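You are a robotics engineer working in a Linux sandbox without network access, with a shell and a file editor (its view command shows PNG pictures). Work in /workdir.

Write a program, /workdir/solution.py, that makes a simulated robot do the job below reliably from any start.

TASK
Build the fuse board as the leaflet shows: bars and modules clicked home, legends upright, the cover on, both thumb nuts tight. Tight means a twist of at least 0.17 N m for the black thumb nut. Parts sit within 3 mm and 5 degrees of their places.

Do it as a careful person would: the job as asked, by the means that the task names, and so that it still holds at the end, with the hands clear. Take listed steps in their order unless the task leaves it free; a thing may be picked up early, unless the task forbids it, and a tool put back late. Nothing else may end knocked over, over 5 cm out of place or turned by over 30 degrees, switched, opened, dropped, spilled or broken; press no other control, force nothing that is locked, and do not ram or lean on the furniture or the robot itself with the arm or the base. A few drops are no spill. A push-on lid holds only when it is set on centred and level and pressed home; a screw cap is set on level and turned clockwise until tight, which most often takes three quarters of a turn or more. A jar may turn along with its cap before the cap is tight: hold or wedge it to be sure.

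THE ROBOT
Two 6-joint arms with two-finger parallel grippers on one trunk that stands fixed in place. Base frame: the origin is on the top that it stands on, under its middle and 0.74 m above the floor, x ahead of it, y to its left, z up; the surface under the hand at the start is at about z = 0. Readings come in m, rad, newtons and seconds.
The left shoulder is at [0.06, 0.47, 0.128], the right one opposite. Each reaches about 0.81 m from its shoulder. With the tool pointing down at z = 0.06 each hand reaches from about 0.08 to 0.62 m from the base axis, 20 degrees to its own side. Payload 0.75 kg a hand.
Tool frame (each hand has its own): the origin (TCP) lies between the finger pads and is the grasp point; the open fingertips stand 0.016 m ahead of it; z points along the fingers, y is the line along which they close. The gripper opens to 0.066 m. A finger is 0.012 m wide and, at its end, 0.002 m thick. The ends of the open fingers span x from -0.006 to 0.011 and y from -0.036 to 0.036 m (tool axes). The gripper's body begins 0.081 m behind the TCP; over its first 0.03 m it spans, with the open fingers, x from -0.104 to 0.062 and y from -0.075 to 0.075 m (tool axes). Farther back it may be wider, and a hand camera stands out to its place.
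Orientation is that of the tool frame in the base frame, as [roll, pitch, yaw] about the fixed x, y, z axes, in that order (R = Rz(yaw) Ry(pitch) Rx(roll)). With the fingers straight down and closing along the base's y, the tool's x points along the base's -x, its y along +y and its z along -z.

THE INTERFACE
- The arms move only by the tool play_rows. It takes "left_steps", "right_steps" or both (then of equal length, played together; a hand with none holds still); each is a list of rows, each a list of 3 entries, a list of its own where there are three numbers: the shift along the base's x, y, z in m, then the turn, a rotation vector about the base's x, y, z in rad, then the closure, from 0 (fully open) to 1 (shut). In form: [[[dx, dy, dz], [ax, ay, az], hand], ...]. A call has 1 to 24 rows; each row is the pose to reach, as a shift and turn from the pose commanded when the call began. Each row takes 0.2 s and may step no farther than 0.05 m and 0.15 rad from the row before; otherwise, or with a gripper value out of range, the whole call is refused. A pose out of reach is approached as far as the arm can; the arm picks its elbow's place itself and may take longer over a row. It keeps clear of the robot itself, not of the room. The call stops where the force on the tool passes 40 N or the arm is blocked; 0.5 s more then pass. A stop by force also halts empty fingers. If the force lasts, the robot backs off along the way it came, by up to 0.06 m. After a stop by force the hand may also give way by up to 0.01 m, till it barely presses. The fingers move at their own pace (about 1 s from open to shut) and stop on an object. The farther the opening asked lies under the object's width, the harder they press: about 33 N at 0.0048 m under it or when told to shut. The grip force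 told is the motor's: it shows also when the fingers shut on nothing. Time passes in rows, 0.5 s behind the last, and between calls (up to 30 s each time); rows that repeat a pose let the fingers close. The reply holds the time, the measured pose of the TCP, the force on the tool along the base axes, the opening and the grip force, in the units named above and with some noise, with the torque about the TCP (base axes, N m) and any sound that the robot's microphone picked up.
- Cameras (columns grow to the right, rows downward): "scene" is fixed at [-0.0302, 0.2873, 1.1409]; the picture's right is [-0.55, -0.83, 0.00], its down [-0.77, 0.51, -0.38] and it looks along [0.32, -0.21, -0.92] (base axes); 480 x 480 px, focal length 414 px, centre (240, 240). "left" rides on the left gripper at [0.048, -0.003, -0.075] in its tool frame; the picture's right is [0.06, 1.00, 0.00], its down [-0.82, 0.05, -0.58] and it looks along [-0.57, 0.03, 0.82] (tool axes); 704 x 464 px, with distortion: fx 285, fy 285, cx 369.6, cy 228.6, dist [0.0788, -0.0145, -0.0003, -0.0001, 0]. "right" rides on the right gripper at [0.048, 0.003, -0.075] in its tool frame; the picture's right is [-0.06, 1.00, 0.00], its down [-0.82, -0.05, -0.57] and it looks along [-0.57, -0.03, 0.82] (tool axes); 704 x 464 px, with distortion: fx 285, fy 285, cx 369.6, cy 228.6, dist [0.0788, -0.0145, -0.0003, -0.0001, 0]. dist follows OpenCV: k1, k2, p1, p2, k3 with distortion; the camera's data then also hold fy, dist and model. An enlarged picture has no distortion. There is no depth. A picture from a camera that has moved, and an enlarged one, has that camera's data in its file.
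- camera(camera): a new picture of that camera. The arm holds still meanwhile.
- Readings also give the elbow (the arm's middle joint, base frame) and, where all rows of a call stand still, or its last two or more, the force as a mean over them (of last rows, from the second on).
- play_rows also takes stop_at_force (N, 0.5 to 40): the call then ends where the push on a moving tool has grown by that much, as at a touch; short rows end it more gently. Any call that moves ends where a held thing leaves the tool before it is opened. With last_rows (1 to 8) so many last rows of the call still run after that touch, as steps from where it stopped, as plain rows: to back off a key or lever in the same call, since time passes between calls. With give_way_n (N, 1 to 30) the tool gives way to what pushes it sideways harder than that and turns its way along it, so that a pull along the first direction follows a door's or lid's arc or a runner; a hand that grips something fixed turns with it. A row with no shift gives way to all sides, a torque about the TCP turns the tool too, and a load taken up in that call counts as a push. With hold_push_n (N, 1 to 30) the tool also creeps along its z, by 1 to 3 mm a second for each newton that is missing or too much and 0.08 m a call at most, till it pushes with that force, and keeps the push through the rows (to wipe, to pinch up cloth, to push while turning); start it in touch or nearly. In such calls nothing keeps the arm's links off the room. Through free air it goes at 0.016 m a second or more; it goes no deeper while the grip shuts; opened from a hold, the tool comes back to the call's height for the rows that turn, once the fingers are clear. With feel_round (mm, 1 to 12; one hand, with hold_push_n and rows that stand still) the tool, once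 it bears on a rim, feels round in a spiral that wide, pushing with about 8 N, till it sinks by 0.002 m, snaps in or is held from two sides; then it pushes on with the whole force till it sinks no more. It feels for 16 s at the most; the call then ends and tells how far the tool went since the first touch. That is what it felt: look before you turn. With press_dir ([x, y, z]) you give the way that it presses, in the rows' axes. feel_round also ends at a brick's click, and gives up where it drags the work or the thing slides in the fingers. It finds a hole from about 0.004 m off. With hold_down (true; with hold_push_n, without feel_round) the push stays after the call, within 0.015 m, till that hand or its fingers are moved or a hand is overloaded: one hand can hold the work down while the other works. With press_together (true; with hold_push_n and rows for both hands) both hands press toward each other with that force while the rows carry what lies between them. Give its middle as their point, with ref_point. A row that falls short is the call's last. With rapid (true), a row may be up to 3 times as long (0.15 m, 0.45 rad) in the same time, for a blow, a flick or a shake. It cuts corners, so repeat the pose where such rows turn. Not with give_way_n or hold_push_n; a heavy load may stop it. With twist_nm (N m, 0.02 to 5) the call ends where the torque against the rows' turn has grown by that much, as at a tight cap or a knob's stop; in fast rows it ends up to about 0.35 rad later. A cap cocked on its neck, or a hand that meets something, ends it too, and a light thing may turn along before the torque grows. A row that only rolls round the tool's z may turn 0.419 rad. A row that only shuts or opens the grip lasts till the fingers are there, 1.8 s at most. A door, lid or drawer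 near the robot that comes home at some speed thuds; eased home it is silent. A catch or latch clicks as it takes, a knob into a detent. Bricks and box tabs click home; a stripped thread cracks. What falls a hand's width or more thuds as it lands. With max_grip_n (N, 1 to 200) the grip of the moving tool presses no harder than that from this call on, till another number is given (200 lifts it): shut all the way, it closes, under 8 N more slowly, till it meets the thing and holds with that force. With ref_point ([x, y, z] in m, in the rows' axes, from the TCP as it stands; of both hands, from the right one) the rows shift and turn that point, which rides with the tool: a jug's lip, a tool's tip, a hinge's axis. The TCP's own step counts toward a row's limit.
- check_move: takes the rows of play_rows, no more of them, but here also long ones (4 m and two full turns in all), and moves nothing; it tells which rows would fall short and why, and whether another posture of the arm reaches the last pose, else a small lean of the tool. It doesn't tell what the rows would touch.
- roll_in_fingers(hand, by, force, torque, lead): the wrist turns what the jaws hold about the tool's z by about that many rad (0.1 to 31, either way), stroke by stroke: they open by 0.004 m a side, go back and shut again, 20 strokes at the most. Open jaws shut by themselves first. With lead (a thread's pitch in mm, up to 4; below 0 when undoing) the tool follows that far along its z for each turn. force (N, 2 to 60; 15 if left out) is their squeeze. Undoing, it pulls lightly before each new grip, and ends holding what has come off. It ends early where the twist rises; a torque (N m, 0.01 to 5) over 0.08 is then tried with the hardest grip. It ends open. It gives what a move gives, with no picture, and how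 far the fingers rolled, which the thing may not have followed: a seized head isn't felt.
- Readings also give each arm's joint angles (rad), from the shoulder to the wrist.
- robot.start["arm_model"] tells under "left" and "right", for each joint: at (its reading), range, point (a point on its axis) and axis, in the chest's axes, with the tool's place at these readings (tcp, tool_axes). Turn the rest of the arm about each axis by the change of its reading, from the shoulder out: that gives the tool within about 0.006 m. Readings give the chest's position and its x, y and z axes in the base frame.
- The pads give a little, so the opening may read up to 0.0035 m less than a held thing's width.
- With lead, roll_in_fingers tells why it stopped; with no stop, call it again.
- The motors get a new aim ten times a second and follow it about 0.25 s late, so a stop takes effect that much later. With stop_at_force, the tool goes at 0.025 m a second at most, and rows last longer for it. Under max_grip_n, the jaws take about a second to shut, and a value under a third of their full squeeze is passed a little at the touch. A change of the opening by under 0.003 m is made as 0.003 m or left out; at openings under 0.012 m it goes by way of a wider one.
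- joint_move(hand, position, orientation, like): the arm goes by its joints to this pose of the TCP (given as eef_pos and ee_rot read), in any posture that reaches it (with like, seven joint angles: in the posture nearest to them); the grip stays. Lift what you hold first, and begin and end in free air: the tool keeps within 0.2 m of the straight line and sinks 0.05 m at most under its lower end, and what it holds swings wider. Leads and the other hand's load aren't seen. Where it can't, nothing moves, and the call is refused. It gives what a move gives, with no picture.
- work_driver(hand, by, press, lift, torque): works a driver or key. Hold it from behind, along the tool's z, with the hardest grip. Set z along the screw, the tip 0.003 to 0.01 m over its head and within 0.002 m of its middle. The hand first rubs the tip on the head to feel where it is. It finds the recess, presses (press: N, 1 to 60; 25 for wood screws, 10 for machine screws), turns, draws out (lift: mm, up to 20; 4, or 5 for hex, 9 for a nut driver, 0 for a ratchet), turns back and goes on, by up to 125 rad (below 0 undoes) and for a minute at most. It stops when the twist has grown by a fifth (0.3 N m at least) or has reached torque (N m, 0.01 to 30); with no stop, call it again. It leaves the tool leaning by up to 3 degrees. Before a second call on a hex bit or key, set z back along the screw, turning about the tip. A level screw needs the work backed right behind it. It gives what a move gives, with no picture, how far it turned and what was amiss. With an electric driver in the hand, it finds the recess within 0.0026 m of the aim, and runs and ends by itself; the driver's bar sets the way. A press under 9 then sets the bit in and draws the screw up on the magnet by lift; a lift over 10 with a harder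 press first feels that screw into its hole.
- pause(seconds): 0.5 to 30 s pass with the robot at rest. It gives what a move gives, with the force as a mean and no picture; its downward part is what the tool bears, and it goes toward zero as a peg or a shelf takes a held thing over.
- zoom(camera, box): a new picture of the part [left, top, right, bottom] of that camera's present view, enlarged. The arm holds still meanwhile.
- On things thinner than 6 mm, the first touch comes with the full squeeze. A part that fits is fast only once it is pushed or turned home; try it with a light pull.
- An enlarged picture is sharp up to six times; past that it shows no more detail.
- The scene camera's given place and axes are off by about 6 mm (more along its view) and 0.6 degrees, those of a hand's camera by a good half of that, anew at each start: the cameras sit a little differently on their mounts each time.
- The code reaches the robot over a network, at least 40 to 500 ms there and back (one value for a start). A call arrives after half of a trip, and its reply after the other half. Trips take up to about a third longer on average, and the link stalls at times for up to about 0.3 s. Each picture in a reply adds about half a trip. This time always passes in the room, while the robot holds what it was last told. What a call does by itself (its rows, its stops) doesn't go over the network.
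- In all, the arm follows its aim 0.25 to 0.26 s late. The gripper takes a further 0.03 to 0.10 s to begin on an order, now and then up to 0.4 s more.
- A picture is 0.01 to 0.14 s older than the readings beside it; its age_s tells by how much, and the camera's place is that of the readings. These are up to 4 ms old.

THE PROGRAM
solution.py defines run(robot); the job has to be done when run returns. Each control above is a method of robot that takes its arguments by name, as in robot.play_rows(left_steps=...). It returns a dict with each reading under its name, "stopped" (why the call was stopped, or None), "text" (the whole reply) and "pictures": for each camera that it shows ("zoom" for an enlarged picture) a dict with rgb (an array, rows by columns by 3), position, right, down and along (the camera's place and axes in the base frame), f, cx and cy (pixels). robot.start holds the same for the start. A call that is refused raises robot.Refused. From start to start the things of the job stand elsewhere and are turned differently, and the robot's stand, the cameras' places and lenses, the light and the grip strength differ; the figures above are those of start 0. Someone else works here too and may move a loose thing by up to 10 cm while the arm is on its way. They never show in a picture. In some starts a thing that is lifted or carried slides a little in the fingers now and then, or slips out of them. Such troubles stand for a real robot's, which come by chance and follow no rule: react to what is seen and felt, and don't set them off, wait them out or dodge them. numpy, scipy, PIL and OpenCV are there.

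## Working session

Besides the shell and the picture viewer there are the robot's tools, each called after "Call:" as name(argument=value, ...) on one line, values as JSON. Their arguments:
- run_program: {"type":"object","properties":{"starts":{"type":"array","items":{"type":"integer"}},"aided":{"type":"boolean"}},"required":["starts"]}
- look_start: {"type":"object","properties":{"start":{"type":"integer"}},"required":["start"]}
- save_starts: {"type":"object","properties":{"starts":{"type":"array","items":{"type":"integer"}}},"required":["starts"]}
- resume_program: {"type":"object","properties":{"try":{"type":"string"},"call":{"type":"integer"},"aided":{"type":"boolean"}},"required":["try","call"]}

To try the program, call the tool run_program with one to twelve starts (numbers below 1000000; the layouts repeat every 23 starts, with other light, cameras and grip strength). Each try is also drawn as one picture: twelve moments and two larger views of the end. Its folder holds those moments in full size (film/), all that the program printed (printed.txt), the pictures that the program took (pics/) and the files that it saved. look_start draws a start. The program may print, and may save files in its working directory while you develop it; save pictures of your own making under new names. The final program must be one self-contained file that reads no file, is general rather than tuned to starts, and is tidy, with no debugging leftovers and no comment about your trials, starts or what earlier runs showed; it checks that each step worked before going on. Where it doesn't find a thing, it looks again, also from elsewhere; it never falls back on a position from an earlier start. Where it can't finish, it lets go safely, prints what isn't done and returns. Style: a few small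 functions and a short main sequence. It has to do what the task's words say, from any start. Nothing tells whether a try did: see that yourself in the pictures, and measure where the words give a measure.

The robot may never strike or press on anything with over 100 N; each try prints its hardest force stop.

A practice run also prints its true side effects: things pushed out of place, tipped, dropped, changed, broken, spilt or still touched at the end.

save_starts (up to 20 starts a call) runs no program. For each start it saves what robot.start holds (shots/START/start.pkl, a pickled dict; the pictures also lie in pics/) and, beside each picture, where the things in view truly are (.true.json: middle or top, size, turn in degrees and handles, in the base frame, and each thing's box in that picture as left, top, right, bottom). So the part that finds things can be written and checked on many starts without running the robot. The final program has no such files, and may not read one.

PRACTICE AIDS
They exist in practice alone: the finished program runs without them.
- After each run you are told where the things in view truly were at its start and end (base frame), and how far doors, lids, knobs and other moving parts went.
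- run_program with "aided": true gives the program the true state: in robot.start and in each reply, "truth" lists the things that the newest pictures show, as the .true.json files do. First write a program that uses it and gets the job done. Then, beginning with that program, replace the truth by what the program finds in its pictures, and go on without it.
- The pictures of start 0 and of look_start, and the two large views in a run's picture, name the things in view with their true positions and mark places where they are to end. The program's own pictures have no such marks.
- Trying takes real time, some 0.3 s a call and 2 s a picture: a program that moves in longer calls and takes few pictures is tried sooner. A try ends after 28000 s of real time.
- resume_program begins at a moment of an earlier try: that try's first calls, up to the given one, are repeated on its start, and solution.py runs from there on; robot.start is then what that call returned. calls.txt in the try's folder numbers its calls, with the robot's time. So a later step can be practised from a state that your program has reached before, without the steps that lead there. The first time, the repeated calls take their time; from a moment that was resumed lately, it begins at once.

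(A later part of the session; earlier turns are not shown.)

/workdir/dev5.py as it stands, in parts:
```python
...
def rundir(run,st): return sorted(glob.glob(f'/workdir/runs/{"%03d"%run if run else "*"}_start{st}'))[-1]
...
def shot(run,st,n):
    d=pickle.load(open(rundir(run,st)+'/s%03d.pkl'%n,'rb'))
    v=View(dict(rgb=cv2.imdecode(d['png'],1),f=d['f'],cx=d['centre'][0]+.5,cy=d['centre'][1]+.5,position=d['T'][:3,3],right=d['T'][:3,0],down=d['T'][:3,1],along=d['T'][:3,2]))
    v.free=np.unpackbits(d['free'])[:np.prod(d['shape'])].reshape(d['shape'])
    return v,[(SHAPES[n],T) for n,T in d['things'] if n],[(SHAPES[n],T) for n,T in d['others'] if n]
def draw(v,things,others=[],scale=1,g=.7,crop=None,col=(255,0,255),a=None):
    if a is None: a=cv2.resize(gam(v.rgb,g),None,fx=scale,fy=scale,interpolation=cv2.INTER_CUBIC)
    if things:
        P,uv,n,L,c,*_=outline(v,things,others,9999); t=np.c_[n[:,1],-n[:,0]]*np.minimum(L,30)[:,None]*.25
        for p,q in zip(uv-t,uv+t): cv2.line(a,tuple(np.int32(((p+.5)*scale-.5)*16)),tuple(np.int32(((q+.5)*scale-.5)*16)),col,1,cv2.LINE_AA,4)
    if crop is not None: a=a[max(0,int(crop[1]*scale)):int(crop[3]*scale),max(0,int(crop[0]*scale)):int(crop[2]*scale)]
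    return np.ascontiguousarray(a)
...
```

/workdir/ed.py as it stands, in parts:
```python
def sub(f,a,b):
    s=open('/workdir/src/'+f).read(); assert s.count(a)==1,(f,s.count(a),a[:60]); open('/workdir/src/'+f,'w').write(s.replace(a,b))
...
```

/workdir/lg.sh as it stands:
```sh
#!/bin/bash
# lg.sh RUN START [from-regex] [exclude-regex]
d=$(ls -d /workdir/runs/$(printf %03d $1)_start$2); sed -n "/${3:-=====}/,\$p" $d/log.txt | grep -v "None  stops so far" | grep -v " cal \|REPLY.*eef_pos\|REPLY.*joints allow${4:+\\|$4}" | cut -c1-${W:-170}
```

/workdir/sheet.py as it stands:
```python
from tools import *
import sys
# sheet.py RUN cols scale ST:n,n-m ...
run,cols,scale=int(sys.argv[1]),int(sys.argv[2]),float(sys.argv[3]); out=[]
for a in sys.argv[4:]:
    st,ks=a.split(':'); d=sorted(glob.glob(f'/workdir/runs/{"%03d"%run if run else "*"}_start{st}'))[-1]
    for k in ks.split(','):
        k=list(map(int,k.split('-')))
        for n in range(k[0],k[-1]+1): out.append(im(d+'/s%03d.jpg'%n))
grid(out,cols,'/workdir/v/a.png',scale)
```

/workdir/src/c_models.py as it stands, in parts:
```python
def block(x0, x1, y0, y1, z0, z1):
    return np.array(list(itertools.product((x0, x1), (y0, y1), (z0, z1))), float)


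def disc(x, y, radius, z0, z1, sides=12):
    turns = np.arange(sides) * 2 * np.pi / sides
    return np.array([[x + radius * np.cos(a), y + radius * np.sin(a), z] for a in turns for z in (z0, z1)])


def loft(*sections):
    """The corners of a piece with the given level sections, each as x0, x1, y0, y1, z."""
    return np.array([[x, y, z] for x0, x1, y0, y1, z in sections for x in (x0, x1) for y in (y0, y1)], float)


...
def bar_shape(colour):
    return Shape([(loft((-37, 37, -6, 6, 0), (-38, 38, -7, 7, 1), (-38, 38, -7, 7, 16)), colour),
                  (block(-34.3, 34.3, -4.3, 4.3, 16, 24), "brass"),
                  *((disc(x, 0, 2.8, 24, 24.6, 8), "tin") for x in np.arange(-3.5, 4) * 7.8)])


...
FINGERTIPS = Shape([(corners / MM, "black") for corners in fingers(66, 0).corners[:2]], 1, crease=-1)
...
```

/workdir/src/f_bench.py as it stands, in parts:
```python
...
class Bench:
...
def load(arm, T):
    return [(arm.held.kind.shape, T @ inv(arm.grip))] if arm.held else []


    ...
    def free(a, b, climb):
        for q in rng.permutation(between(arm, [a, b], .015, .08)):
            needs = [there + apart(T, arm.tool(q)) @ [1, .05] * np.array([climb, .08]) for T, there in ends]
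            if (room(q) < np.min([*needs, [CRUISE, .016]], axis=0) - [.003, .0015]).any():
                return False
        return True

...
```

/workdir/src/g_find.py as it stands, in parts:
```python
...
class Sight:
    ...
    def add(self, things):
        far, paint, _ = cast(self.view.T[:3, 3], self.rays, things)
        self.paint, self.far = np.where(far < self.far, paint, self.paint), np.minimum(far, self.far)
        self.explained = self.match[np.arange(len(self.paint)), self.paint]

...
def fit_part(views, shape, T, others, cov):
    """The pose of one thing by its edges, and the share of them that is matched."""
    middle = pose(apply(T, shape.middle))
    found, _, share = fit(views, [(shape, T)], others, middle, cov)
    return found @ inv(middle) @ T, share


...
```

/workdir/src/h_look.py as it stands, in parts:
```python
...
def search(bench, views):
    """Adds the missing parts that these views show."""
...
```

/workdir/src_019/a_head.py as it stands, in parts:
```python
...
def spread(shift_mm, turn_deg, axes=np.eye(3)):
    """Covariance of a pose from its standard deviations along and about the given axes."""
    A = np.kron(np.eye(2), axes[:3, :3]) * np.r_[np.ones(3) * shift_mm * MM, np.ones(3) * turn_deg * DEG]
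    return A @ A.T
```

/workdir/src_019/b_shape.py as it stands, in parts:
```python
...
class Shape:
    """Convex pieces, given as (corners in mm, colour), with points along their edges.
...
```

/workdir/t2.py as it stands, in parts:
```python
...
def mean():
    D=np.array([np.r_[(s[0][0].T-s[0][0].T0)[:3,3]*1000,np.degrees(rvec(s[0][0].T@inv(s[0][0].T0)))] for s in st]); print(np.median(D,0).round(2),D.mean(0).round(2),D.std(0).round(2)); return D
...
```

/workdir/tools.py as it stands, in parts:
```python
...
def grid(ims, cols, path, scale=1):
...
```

```bash
cd /workdir && export OMP_NUM_THREADS=1 && python sheet.py 21 3 0.7 31:16,17,18,13,30,43
```

```text
(no output)
```

View /workdir/v/a.png

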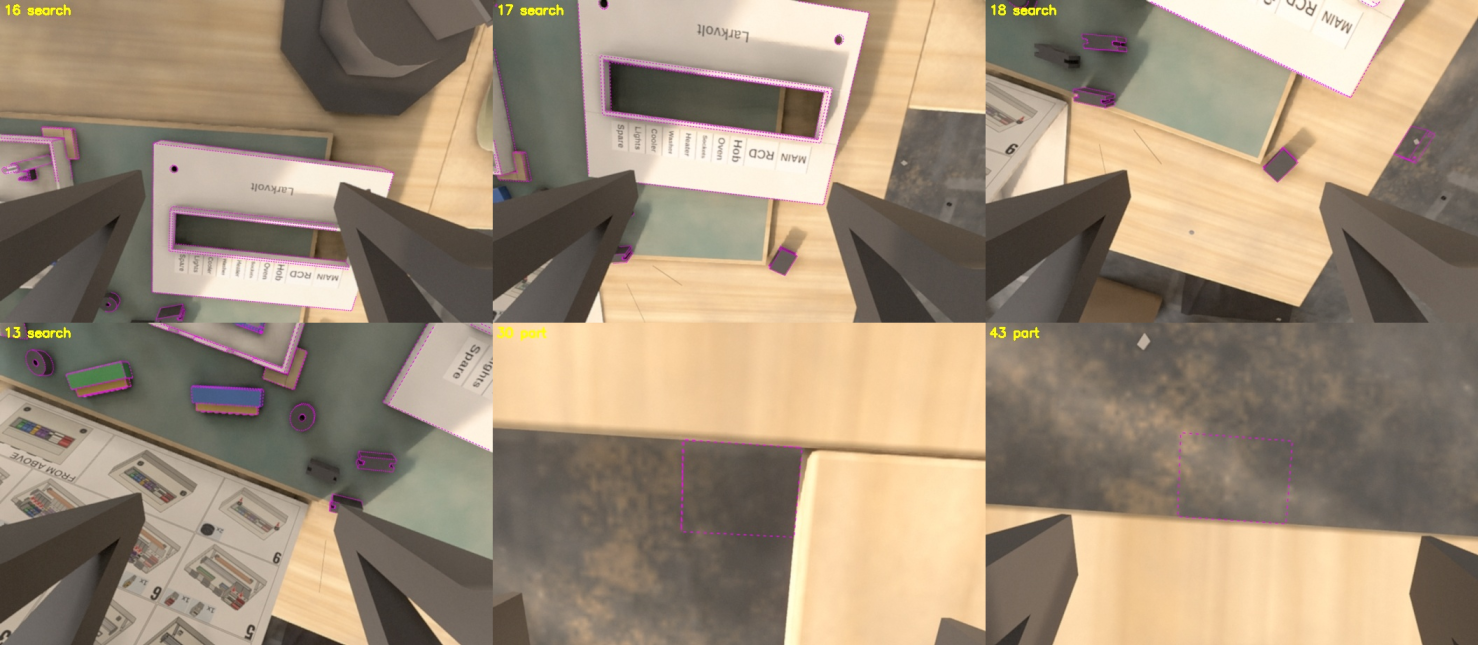

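```bash
cd /workdir && W=140 ./lg.sh 21 32 "c27 => gro" "above\|force\|at grasp\|search$\|cal " | grep -v "part grommet\|load grommet" | head -90; cat t47.py
```

```text
   91 c27 => grommet [433.6 286.6 8.3] [-0.00 -0.00 1.00] 0.48 247.4 0.77
   91 c27 => grommet [498.9 376.3 8.9] [-0.00 -0.00 1.00] 0.55 180.1 0.73
   91 c27 => grommet [615.5 592.3 0.39] [0.03 0.11 0.99] 0.40 358.1 0.89
   91 c27 => grommet [452.1 363.8 8.2] [-0.00 0.01 1.00] 0.40 231.8 0.80
   91 c27 => black breaker [370.2 -316.9 -4.3] [0.02 -0.05 1.00] 0.39 399.6 0.57
   91 c27 => thumb nut [477.8 -103.3 8.7] [-0.02 -0.01 1.00] 0.48 52.7 0.59
   91 c27 => thumb nut [424.3 202.4 19.9] [-1.00 -0.01 0.06] 0.32 168.0 0.75
   91 c27 ===== 0 grommet 280
   91 c27 pick grommet left 28.7 [0.00 0.00 15.0] [-0.50 0.00 -0.87] 0.03
  125 c28 SETBACK the grommet is not where it was
  138 c33 pick grommet left 0.00 [0.00 0.00 15.0] [0.00 0.00 -1.0] 0.03
  156 c39 width 10.4 12.0
  171 c45 peck [0.28 0.68 0.05] [0.60 -0.25 0.05 -0.31 -0.34 -0.26] [-5.4 5.3 22.3]
  179 c48 rubbed [0.63 2.2 -5.4] [2.7 -1.4 3.3]
  184 c51 peck [0.45 0.64 -0.05] [0.52 -0.40 -0.05 -0.22 -0.29 -0.39] [-5.2 5.2 21.8]
  192 c54 rubbed [0.76 0.60 -12.6] [1.0 -1.5 2.4]
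  197 c57 pushed 10 [-0.12 0.14 1.3 -0.08 -0.12 -0.27]
  201 c60 left [-0.10 0.38 0.71]
  201 c60 left [-0.10 0.38 0.71]
  201 c60 ===== 1 grommet 445
  201 c60 pick grommet left 0.00 [0.00 0.00 15.0] [0.00 0.00 -1.0] 0.03
  218 c66 width 10.4 12.0
  234 c72 peck [0.35 0.62 -3.4] [0.62 0.36 -3.4 -0.05 -0.30 -0.01] [-2.1 3.2 17.5]
  242 c75 rubbed [0.79 0.64 -14.4] [0.60 -2.3 0.80]
  247 c78 pushed 10 [-1.1 -0.30 -0.79 0.05 0.02 -0.22]
  251 c81 left [-0.03 0.35 1.3]
  251 c81 left [-0.03 0.35 1.3]
  251 c81 ===== 2 grommet 551
  251 c81 pick grommet left 10.0 [0.00 0.00 15.0] [-0.17 0.00 -0.98] 0.02
  264 c86 width 10.4 12.0
  276 c91 peck [1.2 0.34 -11.1] [-0.30 -1.2 -11.1 -0.13 -0.01 -0.11] [0.20 -1.2 1.7]
  282 c94 pushed 10 [-0.86 -1.2 -0.67 -0.31 0.34 -0.24]
  286 c97 left [-0.41 0.43 0.75]
  286 c97 left [-0.41 0.43 0.75]
  286 c97 ===== 3 grommet 627
  326 c111 => grommet [668.7 514.2 6.9] [0.06 1.00 -0.01] 0.52 142.1 0.73
  339 c113 SETBACK the grommet is not where it was
  394 c133 => grommet [661.6 507.6 7.8] [-0.05 0.99 0.12] 0.51 150.1 0.74
  403 c134 SETBACK the grommet is not where it was
  414 c139 => grommet [488.0 586.5 8.8] [-0.47 0.13 0.87] 0.25 65.3 0.71
  414 c139 pick grommet left 7.7 [0.00 0.00 12.5] [0.50 0.00 -0.87] 0.03
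  423 c141 SETBACK the grommet is not where it was
  474 c160 => grommet [642.9 477.4 7.9] [-0.07 1.00 -0.06] 0.69 88.8 0.90
  483 c161 SETBACK the grommet is not where it was
  538 c181 => grommet [591.9 408.6 6.1] [-0.01 1.00 -0.01] 0.38 129.3 0.63
  550 c183 SETBACK the grommet is not where it was
  562 c188 => grommet [354.9 520.9 12.5] [0.41 0.90 0.17] 0.55 124.8 0.69
  562 c188 pick grommet left 45.3 [0.00 4.5 17.0] [0.00 -0.64 -0.77] 0.05
  574 c190 SETBACK the grommet is not where it was
  586 c195 => grommet [435.6 356.7 19.6] [-0.21 0.94 0.26] 0.51 247.6 0.83
  586 c195 pick grommet left 18.9 [0.00 2.5 12.5] [0.00 -0.87 -0.50] 0.05
  593 c196 SETBACK the grommet is not where it was
  593 c196 FAILED the grommet is not where it was
  599 c199 ===== 4 blue neutral bar 1118
  607 c202 => grommet [655.0 510.4 9.9] [0.11 0.99 -0.07] 0.53 113.3 0.73
  607 c202 pick blue neutral bar left 0.00 [12.0 0.00 13.0] [0.00 0.00 -1.0] 0.03
  613 c203 #131 part blue neutral bar 0.55 0.55 [0.67 0.15 5.5 3.5 -0.51 -0.43]
  613 c203 #132 part blue neutral bar 0.55 0.55 [0.67 0.14 5.5 3.5 -0.51 -0.43]
  617 c205 #133 part blue neutral bar 0.50 0.50 [0.53 -0.12 1.3 2.8 -0.84 -0.24]
  617 c205 #134 part blue neutral bar 0.50 0.50 [0.53 -0.11 1.3 2.8 -0.83 -0.24]
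  622 c207 width 12.8 14.0
  632 c210 #135 load blue neutral bar 0.41 [0.05 -2.3 0.25 -0.70 -2.0 -0.36]
  632 c210 #136 load blue neutral bar 0.40 [0.02 -2.3 0.30 -0.62 -2.1 -0.34]
  636 c211 #137 load blue neutral bar 0.46 [1.2 -0.82 -0.97 2.1 2.1 0.16]
  639 c213 peck [0.65 0.46 4.8] [0.07 0.58 4.8 -0.03 -0.07 0.58] [-3.7 4.2 19.2]
  643 c215 pushed 16 [0.06 0.58 4.6 -0.16 -0.18 0.58] False
  647 c217 pushed 24 [0.44 0.81 4.7 0.06 -0.47 0.42] False
  651 c219 pushed 31 [1.0 0.79 5.4 -0.01 -0.66 0.26] False
  655 c222 pushed 37 [0.40 0.29 5.5 0.01 -0.70 0.24] False
  656 c223 #138 load blue neutral bar 0.44 [-0.45 0.17 0.26 -0.45 -0.86 0.03]
  656 c223 #139 load blue neutral bar 0.43 [-0.45 0.18 0.28 -0.48 -0.87 0.03]
  660 c225 peck [0.68 0.77 6.5] [0.73 -0.67 6.5 -0.46 -0.16 -0.06] [-2.5 3.9 19.4]
  664 c227 pushed 16 [0.41 -0.76 6.1 -0.21 -0.50 -0.35] False
  668 c229 pushed 24 [0.80 -1.3 7.0 -0.39 -0.64 -0.35] False
  672 c231 pushed 31 [1.2 -0.62 6.9 -0.16 -0.86 -0.36] False
  676 c234 pushed 40 [1.3 -0.50 6.9 -0.12 -0.90 -0.39] False
  677 c235 #140 load blue neutral bar 0.45 [0.06 -0.12 -0.01 0.27 0.11 -0.01]
  681 c237 peck [0.65 0.60 6.5] [0.48 -0.63 6.5 -0.23 -0.53 0.18] [-3.1 4.1 18.7]
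  684 c239 pushed 16 [0.20 -0.28 6.3 -0.28 -0.56 0.18] False
  688 c241 pushed 24 [0.74 -0.39 6.7 -0.40 -0.78 0.24] False
  693 c244 pushed 31 [0.67 -0.30 6.4 -0.40 -0.78 0.24] False
  697 c247 pushed 44 [0.36 -0.56 6.5 -0.32 -0.91 0.29] False
  698 c248 #141 load blue neutral bar 0.47 [-0.02 0.12 0.03 -0.28 -0.03 -0.02]
  702 c250 peck [0.09 0.44 6.1] [0.10 0.03 6.1 -0.49 -0.02 -0.50] [-2.4 3.3 18.9]
  706 c252 pushed 16 [-0.04 -0.40 7.1 -0.49 -0.22 -0.57] False
  710 c254 pushed 24 [-0.06 -0.12 5.6 -0.26 -0.44 -0.42] False
  714 c256 pushed 31 [-0.32 0.23 5.7 -0.17 -0.37 -0.41] False
  718 c259 pushed 48 [0.24 -0.18 6.6 -0.32 -0.55 -0.44] False
  718 c259 SETBACK the blue neutral bar does not click home
  722 c261 set down [452.0 100.0 9.0] 1.2
# detector on stored surveys
from dev5 import *
import dev5
def survey_views(run,st):
    out=[]
    for f in sorted(glob.glob(rundir(run,st)+'/s0[0-2]?.pkl')):
        if pickle.load(open(f,'rb'))['tag']=='search': out.append(shot(run,st,int(f[-7:-4])))
        if len(out)==12: break
    return [o[0] for o in out],out[0][1][0][1]
for a in sys.argv[1:]:
    run,st=map(int,a.split(':')); t0=time.time()
    views,box=survey_views(run,st); b=bench_of([],box)
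    found=search(b,views)
    missing=[k.name for k in KINDS for _ in range(len(k.seats)-sum(p.kind is k for p in b.parts))]
    old=[(n,T) for n,T in pickle.load(open(rundir(run,st)+'/state.pkl','rb'))['parts']]
    new=[(p.kind.name,(p.T[:3,3]*1000).round(),p.T[2,:3].round(1)) for p in found if not any(n==p.kind.name and np.linalg.norm(apply(T,p.kind.shape.middle)-apply(p.T,p.kind.shape.middle))<.008 for n,T in old)]
    print(a,len(views),'missing',missing,'new',new,'%.0fs'%(time.time()-t0),flush=True)
```

```bash
cd /workdir && export OMP_NUM_THREADS=1 && python sheet.py 21 3 0.7 32:13,18,17,131,133,135,137,138,141
```

```text
(no output)
```

View /workdir/v/a.png

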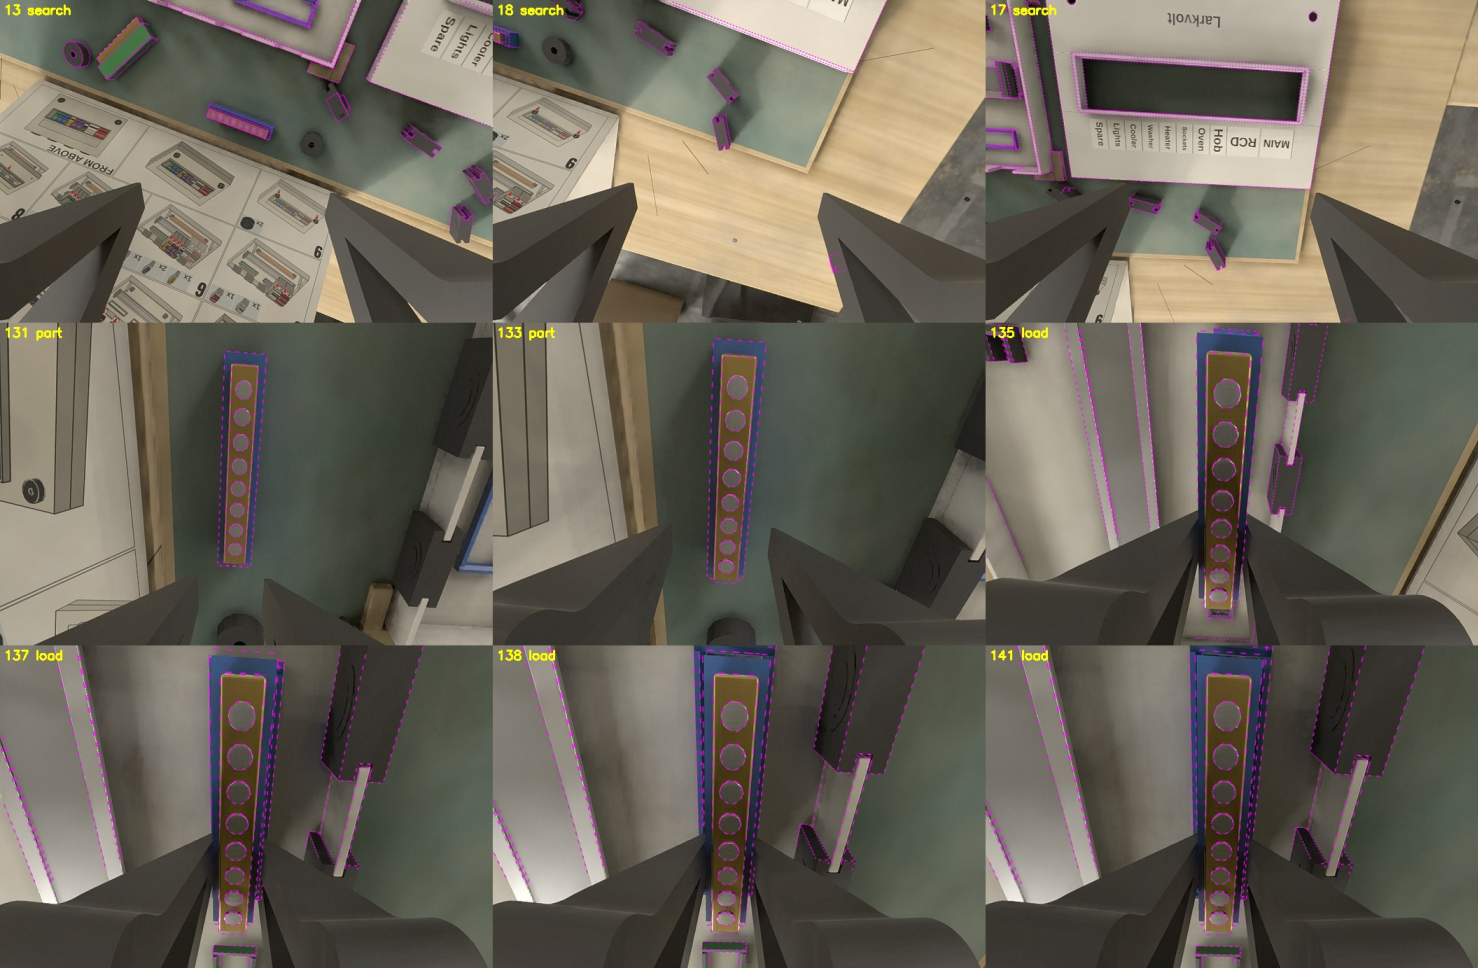

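```bash
cd /workdir && export OMP_NUM_THREADS=1 && sed -n '/===== 4/,/c237/p' runs/021_start32/log.txt | grep "cal \|load\|above" | cut -c1-150; grep "mount\|box" runs/021_start32/log.txt | head; cat > t64.py <<'E'
from dev5 import *
out=[]
for n in (137,141):
    v,th,ot=shot(21,32,n)
    out+= [draw(v,[],[],2.2,.5,crop=(250,0,470,464)),draw(v,th,ot,2.2,.5,crop=(250,0,470,464))]
grid(out,4,'v/a.png',.8)
E
python t64.py
```

```text
  613 c203 cal left 0.43 [-0.48 -0.59 0.81 0.18 -0.23 0.18]
  632 c210 cal left 0.48 [-0.19 -0.79 -0.64 0.05 0.03 -0.18]
  632 c210 #135 load blue neutral bar 0.41 [0.05 -2.3 0.25 -0.70 -2.0 -0.36]
  632 c210 #136 load blue neutral bar 0.40 [0.02 -2.3 0.30 -0.62 -2.1 -0.34]
  636 c211 cal left 0.49 [-0.07 0.15 -2.5 0.07 0.54 -0.15]
  636 c211 #137 load blue neutral bar 0.46 [1.2 -0.82 -0.97 2.1 2.1 0.16]
  638 c212 above [0.62 0.41 1.2 0.21 0.21 0.20]
  656 c223 cal left 0.48 [0.35 -0.00 0.39 -0.18 0.27 -0.04]
  656 c223 #138 load blue neutral bar 0.44 [-0.45 0.17 0.26 -0.45 -0.86 0.03]
  656 c223 #139 load blue neutral bar 0.43 [-0.45 0.18 0.28 -0.48 -0.87 0.03]
  658 c224 above [0.08 0.28 -2.4 0.03 0.21 0.48]
  677 c235 cal left 0.46 [0.36 -0.21 -0.20 -0.01 0.25 0.06]
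  677 c235 #140 load blue neutral bar 0.45 [0.06 -0.12 -0.01 0.27 0.11 -0.01]
  679 c236 above [-0.06 -0.71 -0.14 -0.10 0.28 -0.06]
    6 c4 mount 0.29 [-5.4 -1.2 -4.4]
    6 c4 => box [303.4 28.7 3.1] [0.03 -0.01 1.00] 0.51 17291.1 0.79
   16 c5 mount 0.28 [0.01 0.01 -0.11]
   20 c6 mount 0.29 [0.01 -0.01 0.01]
   27 c8 mount 0.28 [0.01 0.00 -0.06]
   35 c10 mount 0.42 [2.2 1.2 -1.4]
   35 c10 => box [306.5 49.7 14.4] [-0.02 0.00 1.00] 0.50 16182.7 0.77
   45 c11 mount 0.40 [0.00 -0.00 0.03]
   49 c12 mount 0.41 [0.02 0.00 -0.09]
   56 c14 mount 0.39 [0.01 -0.01 -0.02]
```

View /workdir/v/a.png

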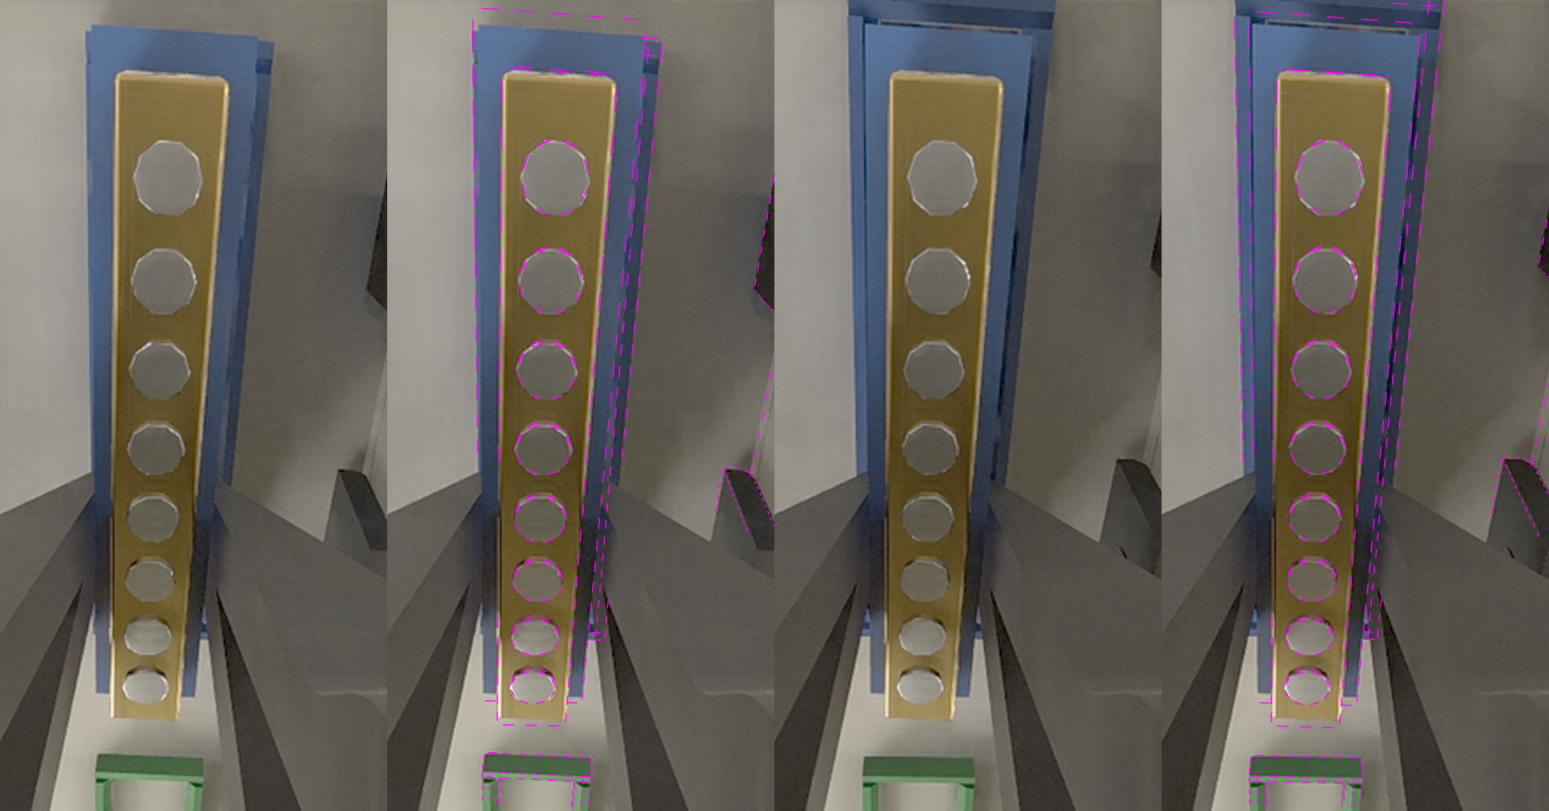

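```bash
cd /workdir && export OMP_NUM_THREADS=1 && python - <<'E'
import json,glob
seen={}
for f in sorted(glob.glob('shots/*/pics/*scene*.true.json'))[:40]:
    d=json.load(open(f))
    for t in (d if isinstance(d,list) else d.get('things',d)):
        if isinstance(t,dict):
            seen.setdefault(t['name'].split(' #')[0],set()).add(tuple(t.get('size',())))
for k,v in seen.items(): print(k,len(v),sorted(v)[:4])
E
for s in 30 31 32 33 35 36 37 38 39 40 41; do echo "$s: $(awk '/===== 4/,/===== 6/' runs/021_start$s/log.txt | grep 'peck\|True' | head -8 | awk '{ if ($3=="peck") printf "%s ",$6; else printf "click%s | ",$4 }')"; done
```

```text
slide-in grommet 1 [(0.034, 0.012, 0.025)]
orange busbar 1 [(0.18, 0.025, 0.024)]
fuse board cover 1 [(0.27, 0.19, 0.047)]
blue neutral bar 1 [(0.076, 0.014, 0.024)]
green earth bar 1 [(0.076, 0.014, 0.024)]
red main switch 1 [(0.036, 0.082, 0.076)]
white trip switch 1 [(0.036, 0.082, 0.076)]
black breaker 1 [(0.018, 0.082, 0.076)]
purple breaker 1 [(0.018, 0.082, 0.076)]
yellow breaker 1 [(0.018, 0.082, 0.076)]
blue breaker 1 [(0.018, 0.082, 0.076)]
green breaker 1 [(0.018, 0.082, 0.076)]
30: 2.2] click24 | 2.0] click16 | 
31: 2.5] click16 | 3.1] click24 | 
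32: 4.8] 6.5] 6.5] 6.1] 6.0] 5.5] 5.8] 5.7] 
33: 3.5] click16 | 5.1] 4.5] 4.7] 3.2] click31 | 
35: 3.9] click24 | 2.3] click24 | 
36: 2.0] click24 | 3.5] click16 | 
37: 1.2] click24 | 4.6] 7.1] 1.8] click31 | 
38: 1.9] click24 | 1.6] click16 | 
39: 1.3] click16 | 0.43] 2.7] 2.9] 1.5] 2.5] 3.1] 
40: 1.1] click24 | 1.9] click24 | 
41: 2.2] click24 | 1.8] click16 | 
```

```bash
cd /workdir && export OMP_NUM_THREADS=1 && cat > t65.py <<'E'
# refine the bar model on stored close-ups
from dev5 import *
import re
shots=[]
for st in (30,31,33,35,36,37,38,39,40,41):
    L=[l for l in open(rundir(21,st)+'/log.txt') if re.search(r'#\d+ (part|load) (blue neutral|green earth) bar',l)]
    ns=[int(re.search(r'#(\d+)',l).group(1)) for l in L]
    for n in ns[::max(1,len(ns)//4)][:4]:
        v,th,ot=shot(21,st,n); shots.append((v,th[0][1],'blue' if th[0][0] is KN['blue neutral bar'].shape else 'green',th[1:]+ot))
def model(colour,p):
    return Shape([(loft((-37, 37, -6, 6, 0), (-38, 38, -7, 7, 1), (-38, 38, -7, 7, p['h'])), colour),
                  (block(-p['L'], p['L'], -p['w'], p['w'], p['h'], p['top']), "brass"),
                  *((disc(x, 0, p['r'], p['top'], p['top']+p['sh'], 10), "tin") for x in np.arange(-3.5, 4) * p['pitch'])])
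def score(p):
    m={c:model(c,p) for c in ('blue','green')}
    return np.mean([fit_part([v],m[c],T,ot,spread(1.5,1.5))[1] for v,T,c,ot in shots])
p=dict(h=16,L=34.3,w=4.3,top=24,r=2.8,sh=.6,pitch=7.8); t0=time.time(); best=score(p); print(len(shots),best,time.time()-t0,flush=True)
for q in [dict(pitch=8),dict(pitch=8,r=2.9),dict(pitch=8,L=35),dict(pitch=8,L=34),dict(pitch=8,L=34,w=4.5),dict(pitch=8,L=35,w=4.5),dict(pitch=8,L=35,w=4.5,r=3)]:
    s=score({**p,**q}); print(q,round(s,4),flush=True)
    if s>best: best,bp=s,{**p,**q}
p=bp
for rnd in range(2):
  for k,d in dict(h=1,top=.6,L=.4,w=.2,r=.15,sh=.4,pitch=.1).items():
    ss=[score({**p,k:p[k]+e*d}) for e in (-1,1)]; print(k,p[k],round(ss[0],4),round(best,4),round(ss[1],4),flush=True)
    if max(ss)>best: best=max(ss); p[k]+=d*(1 if ss[1]>ss[0] else -1)
print(p,best)
E
timeout 560 python t65.py
```

```text
40 0.4598716430085215 1.6500194072723389
{'pitch': 8} 0.4594
{'pitch': 8, 'r': 2.9} 0.4533
{'pitch': 8, 'L': 35} 0.4677
{'pitch': 8, 'L': 34} 0.4548
{'pitch': 8, 'L': 34, 'w': 4.5} 0.4654
{'pitch': 8, 'L': 35, 'w': 4.5} 0.4781
{'pitch': 8, 'L': 35, 'w': 4.5, 'r': 3} 0.461
h 16 0.432 0.4781 0.4308
top 24 0.4616 0.4781 0.463
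L 35 0.4765 0.4781 0.4691
w 4.5 0.4677 0.4781 0.46
r 2.8 0.465 0.4781 0.4706
sh 0.6 0.4953 0.4781 0.4762
pitch 8 0.4949 0.4953 0.4873
h 16 0.4396 0.4953 0.4365
top 24 0.4765 0.4953 0.4823
L 35 0.4894 0.4953 0.4869
w 4.5 0.4884 0.4953 0.475
r 2.8 0.4774 0.4953 0.4875
sh 0.19999999999999996 0.4822 0.4953 0.4781
pitch 8 0.4949 0.4953 0.4873
{'h': 16, 'L': 35, 'w': 4.5, 'top': 24, 'r': 2.8, 'sh': 0.19999999999999996, 'pitch': 8} 0.4952626247507366
```

```bash
cd /workdir && sed -n '/===== 10/,/c700/p' runs/021_start33/log.txt | grep -v "force\|None  stops\|REPLY.*eef_pos" | cut -c1-140 | head -64
```

```text
 1244 c544 ===== 10 purple breaker 2827
 1244 c544 pick purple breaker right 20.0 [3.5 0.00 57.5] [-0.34 0.00 -0.94] 0.06
 1248 c545 cal right 0.40 [0.13 -0.24 0.47 0.08 0.05 -0.14]
 1248 c545 #177 part purple breaker 0.58 0.86 [0.37 -0.68 1.4 -0.47 0.14 0.01]
 1252 c547 cal right 0.37 [0.04 -0.38 0.25 0.08 0.12 -0.09]
 1252 c547 #178 part purple breaker 0.57 0.84 [-0.09 -0.71 0.03 -0.52 0.16 0.02]
 1255 c549 at grasp [1.4 2.1 1.3 0.14 -0.28 -0.23]
 1257 c550 width 44.3 45.0
 1262 c552 cal right 0.31 [0.56 -0.68 -0.37 -0.15 0.01 -0.05]
 1262 c552 #179 load purple breaker 0.30 [3.3 0.31 -0.31 -0.42 0.66 0.54]
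 1262 c552 #180 load purple breaker 0.30 [3.3 0.38 -0.15 0.25 0.71 0.68]
 1266 c553 cal right 0.30 [1.1 -0.72 -0.44 -0.05 0.22 -0.09]
 1266 c553 #181 load purple breaker 0.29 [0.05 0.28 -0.13 -0.20 0.01 -0.06]
 1266 c553 #182 load purple breaker 0.28 [0.05 0.28 -0.13 -0.20 0.00 -0.06]
 1268 c554 above [0.23 -0.34 -0.33 -0.09 -0.02 0.17]
 1269 c555 peck [1.8 0.58 4.8] [0.55 1.8 4.8 0.47 -0.30 0.10] [1.1 -2.1 13.1]
 1271 c557 above [-0.40 -0.39 2.9 0.27 -0.28 -0.14]
 1274 c558 peck [1.9 0.80 5.1] [0.75 1.7 5.1 0.60 -0.45 0.21] [0.50 -1.6 9.5]
 1276 c560 above [-0.90 0.66 -0.14 0.06 -0.02 0.35]
 1277 c561 peck [1.9 1.7 4.5] [1.6 1.5 4.5 0.65 0.04 -0.53] [-1.7 -4.1 7.4]
 1279 c563 cal right 0.26 [0.37 -0.41 0.57 -0.08 0.12 -0.09]
 1279 c563 #183 load purple breaker 0.28 [2.6 0.11 -0.67 -0.05 2.9 0.25]
 1279 c563 #184 load purple breaker 0.27 [2.6 0.27 -0.55 -0.17 3.0 0.22]
 1281 c564 above [0.68 -0.40 -0.31 -0.10 -0.26 0.22]
 1283 c565 peck [0.11 1.1 3.8] [1.1 -0.04 3.8 0.33 0.08 -0.08] [-1.0 -4.0 7.7]
 1287 c567 pushed 16 [1.7 2.6 4.2 0.82 0.17 -0.13] False
 1291 c569 pushed 24 [2.3 2.4 4.3 0.88 0.29 -0.33] False
 1294 c571 pushed 31 [2.7 1.9 3.2 0.87 0.38 -0.65] False
 1298 c573 pushed 37 [3.7 1.9 2.8 0.97 0.39 -0.71] False
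 1299 c574 cal right 0.26 [0.27 -0.55 0.53 0.02 0.19 -0.22]
 1299 c574 #185 load purple breaker 0.28 [1.00 1.1 -2.8 -0.53 0.85 1.1]
 1299 c574 #186 load purple breaker 0.28 [1.0 1.0 -3.0 -0.55 0.76 1.1]
 1301 c575 above [1.4 -1.0 -0.19 -0.32 -0.30 0.05]
 1303 c576 peck [0.80 2.8 5.5] [2.8 0.53 5.5 0.51 -0.12 -0.40] [0.60 -2.6 11.8]
 1305 c578 above [0.12 0.53 1.4 0.25 0.18 -0.25]
 1307 c579 peck [1.6 2.3 5.6] [2.3 1.5 5.6 0.56 -0.43 -0.08] [-0.30 -1.6 12.4]
 1309 c581 above [1.2 0.66 0.74 -0.05 -0.11 0.11]
 1311 c582 peck [2.5 2.4 5.6] [2.3 2.3 5.6 0.76 0.03 -0.34] [1.5 -2.5 13.6]
 1313 c584 cal right 0.28 [-0.07 -0.40 0.84 -0.13 0.08 -0.00]
 1313 c584 #187 load purple breaker 0.28 [2.4 1.4 -0.99 -0.20 2.7 0.25]
 1313 c584 #188 load purple breaker 0.28 [2.4 1.4 -1.0 -0.24 2.7 0.25]
 1315 c585 above [0.78 -0.02 0.46 -0.20 -0.35 0.30]
 1317 c586 peck [2.0 1.4 4.4] [1.3 1.8 4.4 0.68 0.21 -0.32] [-0.10 -2.1 13.0]
 1319 c588 above [-1.6 0.95 1.2 -0.01 0.02 0.09]
 1321 c589 peck [3.2 2.1 5.1] [-2.1 3.1 5.1 0.85 0.50 -0.18] [-1.0 -3.6 14.5]
 1323 c591 above [-0.33 0.85 -1.6 0.01 0.20 -0.02]
 1325 c592 peck [3.3 2.5 5.4] [2.4 3.0 5.4 0.94 0.03 -0.47] [0.90 -0.70 11.9]
 1327 c594 above [0.96 -0.95 1.1 0.11 -0.09 -0.31]
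 1329 c595 peck [3.4 0.15 4.9] [-0.16 3.3 4.9 0.90 0.03 -0.14] [-0.20 -1.9 11.6]
 1331 c597 cal right 0.28 [0.89 -1.6 0.57 -0.13 0.14 -0.04]
 1331 c597 #189 load purple breaker 0.28 [2.8 1.0 -1.3 -0.75 3.4 0.05]
 1331 c597 #190 load purple breaker 0.27 [2.8 0.44 -1.3 -0.29 3.4 0.14]
 1333 c598 above [0.13 0.95 0.13 0.15 -0.10 0.13]
 1335 c599 peck [1.7 0.95 4.2] [0.93 1.6 4.2 0.79 -0.19 0.05] [-1.2 -3.6 11.3]
 1337 c601 above [-0.15 -0.27 0.11 -0.03 -0.18 0.20]
 1338 c602 peck [2.4 0.04 5.1] [-0.04 2.3 5.1 0.64 -0.21 -0.19] [-1.2 -3.7 10.3]
 1341 c604 above [0.09 -0.02 0.48 0.13 0.09 0.15]
 1342 c605 peck [1.6 0.99 4.7] [0.96 1.6 4.7 1.1 -0.16 -0.14] [0.50 -1.8 9.7]
 1345 c607 above [0.31 -2.0 -2.8 -0.28 0.13 -0.26]
 1346 c608 peck [2.1 0.61 4.3] [0.50 1.7 4.3 0.81 0.17 -0.54] [-0.80 -3.7 10.0]
 1348 c610 cal right 0.30 [0.76 -0.92 0.67 0.08 0.25 -0.15]
 1348 c610 #191 load purple breaker 0.29 [2.0 -0.08 -1.4 -0.04 2.3 -0.01]
 1348 c610 #192 load purple breaker 0.29 [2.0 -0.09 -1.4 -0.03 2.3 0.00]
 1350 c611 above [-1.6 -0.30 -0.99 -0.30 -0.11 0.24]
```

```bash
cd /workdir && export OMP_NUM_THREADS=1 && python - <<'E'
from ed import *
sub('src/c_models.py','(block(-34.3, 34.3, -4.3, 4.3, 16, 24), "brass")','(block(-35, 35, -4.5, 4.5, 16, 24), "brass")')
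sub('src/c_models.py','(disc(x, 0, 2.8, 24, 24.6, 8), "tin") for x in np.arange(-3.5, 4) * 7.8)','(disc(x, 0, 2.8, 24, 24.2, 10), "tin") for x in range(-28, 29, 8))')
E
cat ed.py; python sheet.py 21 2 1.05 33:179,181,183,187
```

```text
def sub(f,a,b):
    s=open('/workdir/src/'+f).read(); assert s.count(a)==1,(f,s.count(a),a[:60]); open('/workdir/src/'+f,'w').write(s.replace(a,b))
def fun(f,name,new,indent=''):
    """replace a whole function"""
    import re
    s=open('/workdir/src/'+f).read()
    m=re.search(r'^'+indent+r'def '+name+r'\(.*?(?=^'+(indent+r'(?:def |@)|^' if indent else '')+r'(?:def |class |@|# ---|[A-Z_]+ ?[=,])|\Z)',s,re.S|re.M); assert m,name
    tail=m.group(0)[len(m.group(0).rstrip('\n')):]
    open('/workdir/src/'+f,'w').write(s[:m.start()]+(new.strip('\n')+tail if new else '')+s[m.end():])Traceback (most recent call last):
  File "<stdin>", line 2, in <module>
  File "/workdir/ed.py", line 2, in sub
    s=open('/workdir/src/'+f).read(); assert s.count(a)==1,(f,s.count(a),a[:60]); open('/workdir/src/'+f,'w').write(s.replace(a,b))
      ~~~~^^^^^^^^^^^^^^^^^^^
FileNotFoundError: [Errno 2] No such file or directory: '/workdir/src/src/c_models.py'
```

View /workdir/v/a.png

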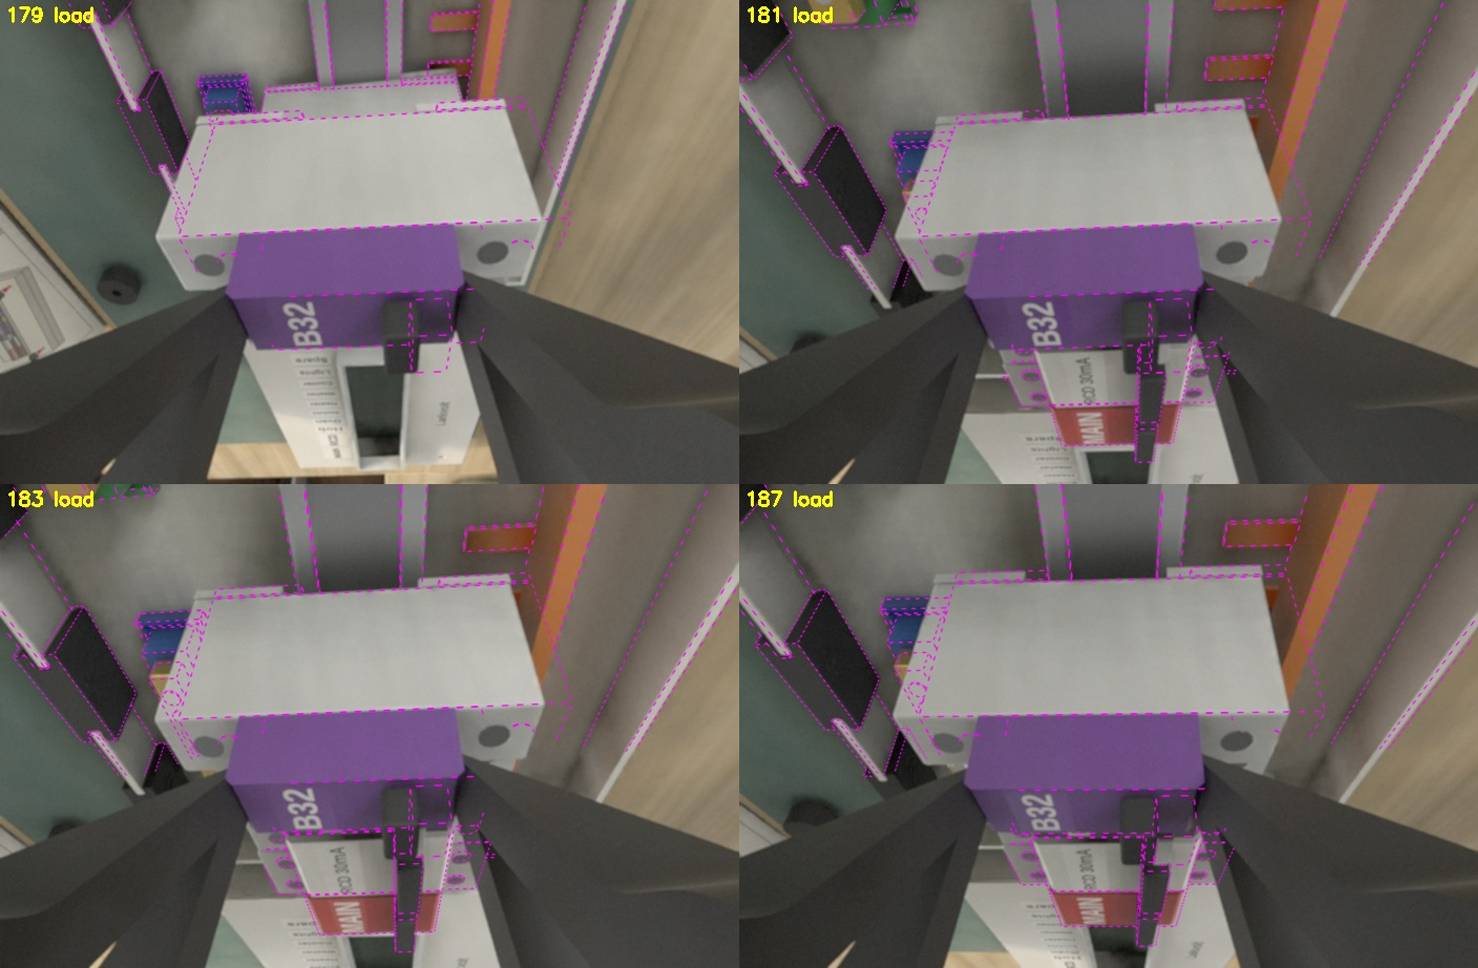

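```bash
cd /workdir && export OMP_NUM_THREADS=1 && python - <<'E'
from ed import *
sub('c_models.py','(block(-34.3, 34.3, -4.3, 4.3, 16, 24), "brass")','(block(-35, 35, -4.5, 4.5, 16, 24), "brass")')
sub('c_models.py','(disc(x, 0, 2.8, 24, 24.6, 8), "tin") for x in np.arange(-3.5, 4) * 7.8)','(disc(x, 0, 2.8, 24, 24.2, 10), "tin") for x in range(-28, 29, 8))')
E
for s in 30 31 32 33 34 35 36 37 38 39 40 41; do echo "$s $(grep ' mount ' runs/021_start$s/log.txt | sed 's/.*mount //' | sed -n '1p;2p;4p;5p;6p;8p' | tr '\n' ' ')"; done
cat > t66.py <<'E'
from dev5 import *
out=[]
for st,n,k in ((33,4,1),(33,6,1),(32,1,0),(30,4,1)):
    v,th,ot=shot(21,st,n); d=pickle.load(open(rundir(21,st)+'/state.pkl','rb')); v.T=d['arms'][k][1]; v.free[2:-2,2:-2]=1
    out.append(draw(v,[(FINGERTIPS,np.eye(4))],[],1,.5))
grid(out,2,'v/a.png',1)
E
python t66.py
```

```text
30 0.38 [1.6 -0.05 0.50] 0.38 [-0.01 0.01 0.00] 0.36 [0.04 -0.01 -0.09] 0.36 [-0.36 -5.8 4.6] 0.38 [0.01 0.01 0.01] 0.37 [-0.00 -0.00 0.04] 
31 0.38 [-3.0 -1.2 1.7] 0.39 [0.01 0.03 0.01] 0.39 [-0.01 0.00 0.02] 0.36 [2.0 0.28 -2.5] 0.37 [-0.01 -0.00 0.16] 0.36 [0.02 0.02 -0.05] 
32 0.29 [-5.4 -1.2 -4.4] 0.28 [0.01 0.01 -0.11] 0.28 [0.01 0.00 -0.06] 0.42 [2.2 1.2 -1.4] 0.40 [0.00 -0.00 0.03] 0.39 [0.01 -0.01 -0.02] 
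33 0.33 [-2.0 -4.0 -0.69] 0.35 [-0.00 -0.00 -0.00] 0.36 [0.00 -0.01 0.07] 0.18 [-2.8 -0.26 1.4] 0.18 [-2.7 -0.32 1.00] 0.19 [-3.1 -0.05 2.6] 
34 0.33 [-0.32 0.11 -5.1] 0.34 [-0.07 0.05 -0.10] 0.36 [0.04 -0.01 0.00] 0.41 [-3.1 2.3 -3.4] 0.41 [-0.02 -0.01 0.07] 0.40 [0.00 -0.00 -0.01] 
35 0.38 [0.21 -0.24 3.1] 0.39 [-0.02 0.02 -0.03] 0.39 [-0.01 -0.01 -0.02] 0.40 [0.94 1.4 -3.6] 0.41 [0.01 -0.01 -0.03] 0.41 [0.00 -0.00 -0.02] 
36 0.41 [-5.1 -0.15 4.5] 0.43 [-0.02 0.01 0.08] 0.43 [-0.01 -0.00 0.08] 0.35 [-2.0 -0.98 -0.25] 0.38 [0.00 -0.00 -0.04] 0.38 [-0.00 0.00 0.06] 
37 0.31 [-7.3 -3.0 4.9] 0.33 [-0.06 0.05 -0.06] 0.33 [-0.01 -0.00 -0.00] 0.31 [-3.6 0.22 0.35] 0.33 [-0.07 0.03 -0.04] 0.33 [-0.01 0.00 -0.01] 
38 0.36 [-1.7 -1.2 4.3] 0.38 [0.00 0.02 -0.03] 0.38 [0.01 -0.01 -0.03] 0.36 [-0.85 3.1 -5.1] 0.37 [0.03 0.00 -0.07] 0.37 [0.02 -0.00 -0.04] 
39 0.39 [0.44 2.0 2.4] 0.38 [-0.01 0.03 -0.04] 0.41 [0.02 -0.01 -0.04] 0.33 [-0.86 0.55 -1.4] 0.32 [0.02 0.01 -0.06] 0.32 [0.02 0.00 0.00] 
40 0.42 [-3.8 -0.48 -1.4] 0.41 [0.01 0.00 0.00] 0.41 [-0.01 -0.00 0.03] 0.38 [1.7 2.3 -0.88] 0.39 [0.04 0.03 -0.17] 0.39 [-0.01 -0.00 0.07] 
41 0.40 [-0.85 -0.65 -2.0] 0.40 [0.01 0.01 -0.03] 0.41 [0.01 0.00 -0.01] 0.32 [-1.2 1.8 -4.7] 0.33 [0.00 0.00 -0.01] 0.34 [-0.01 0.00 -0.00] 
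```

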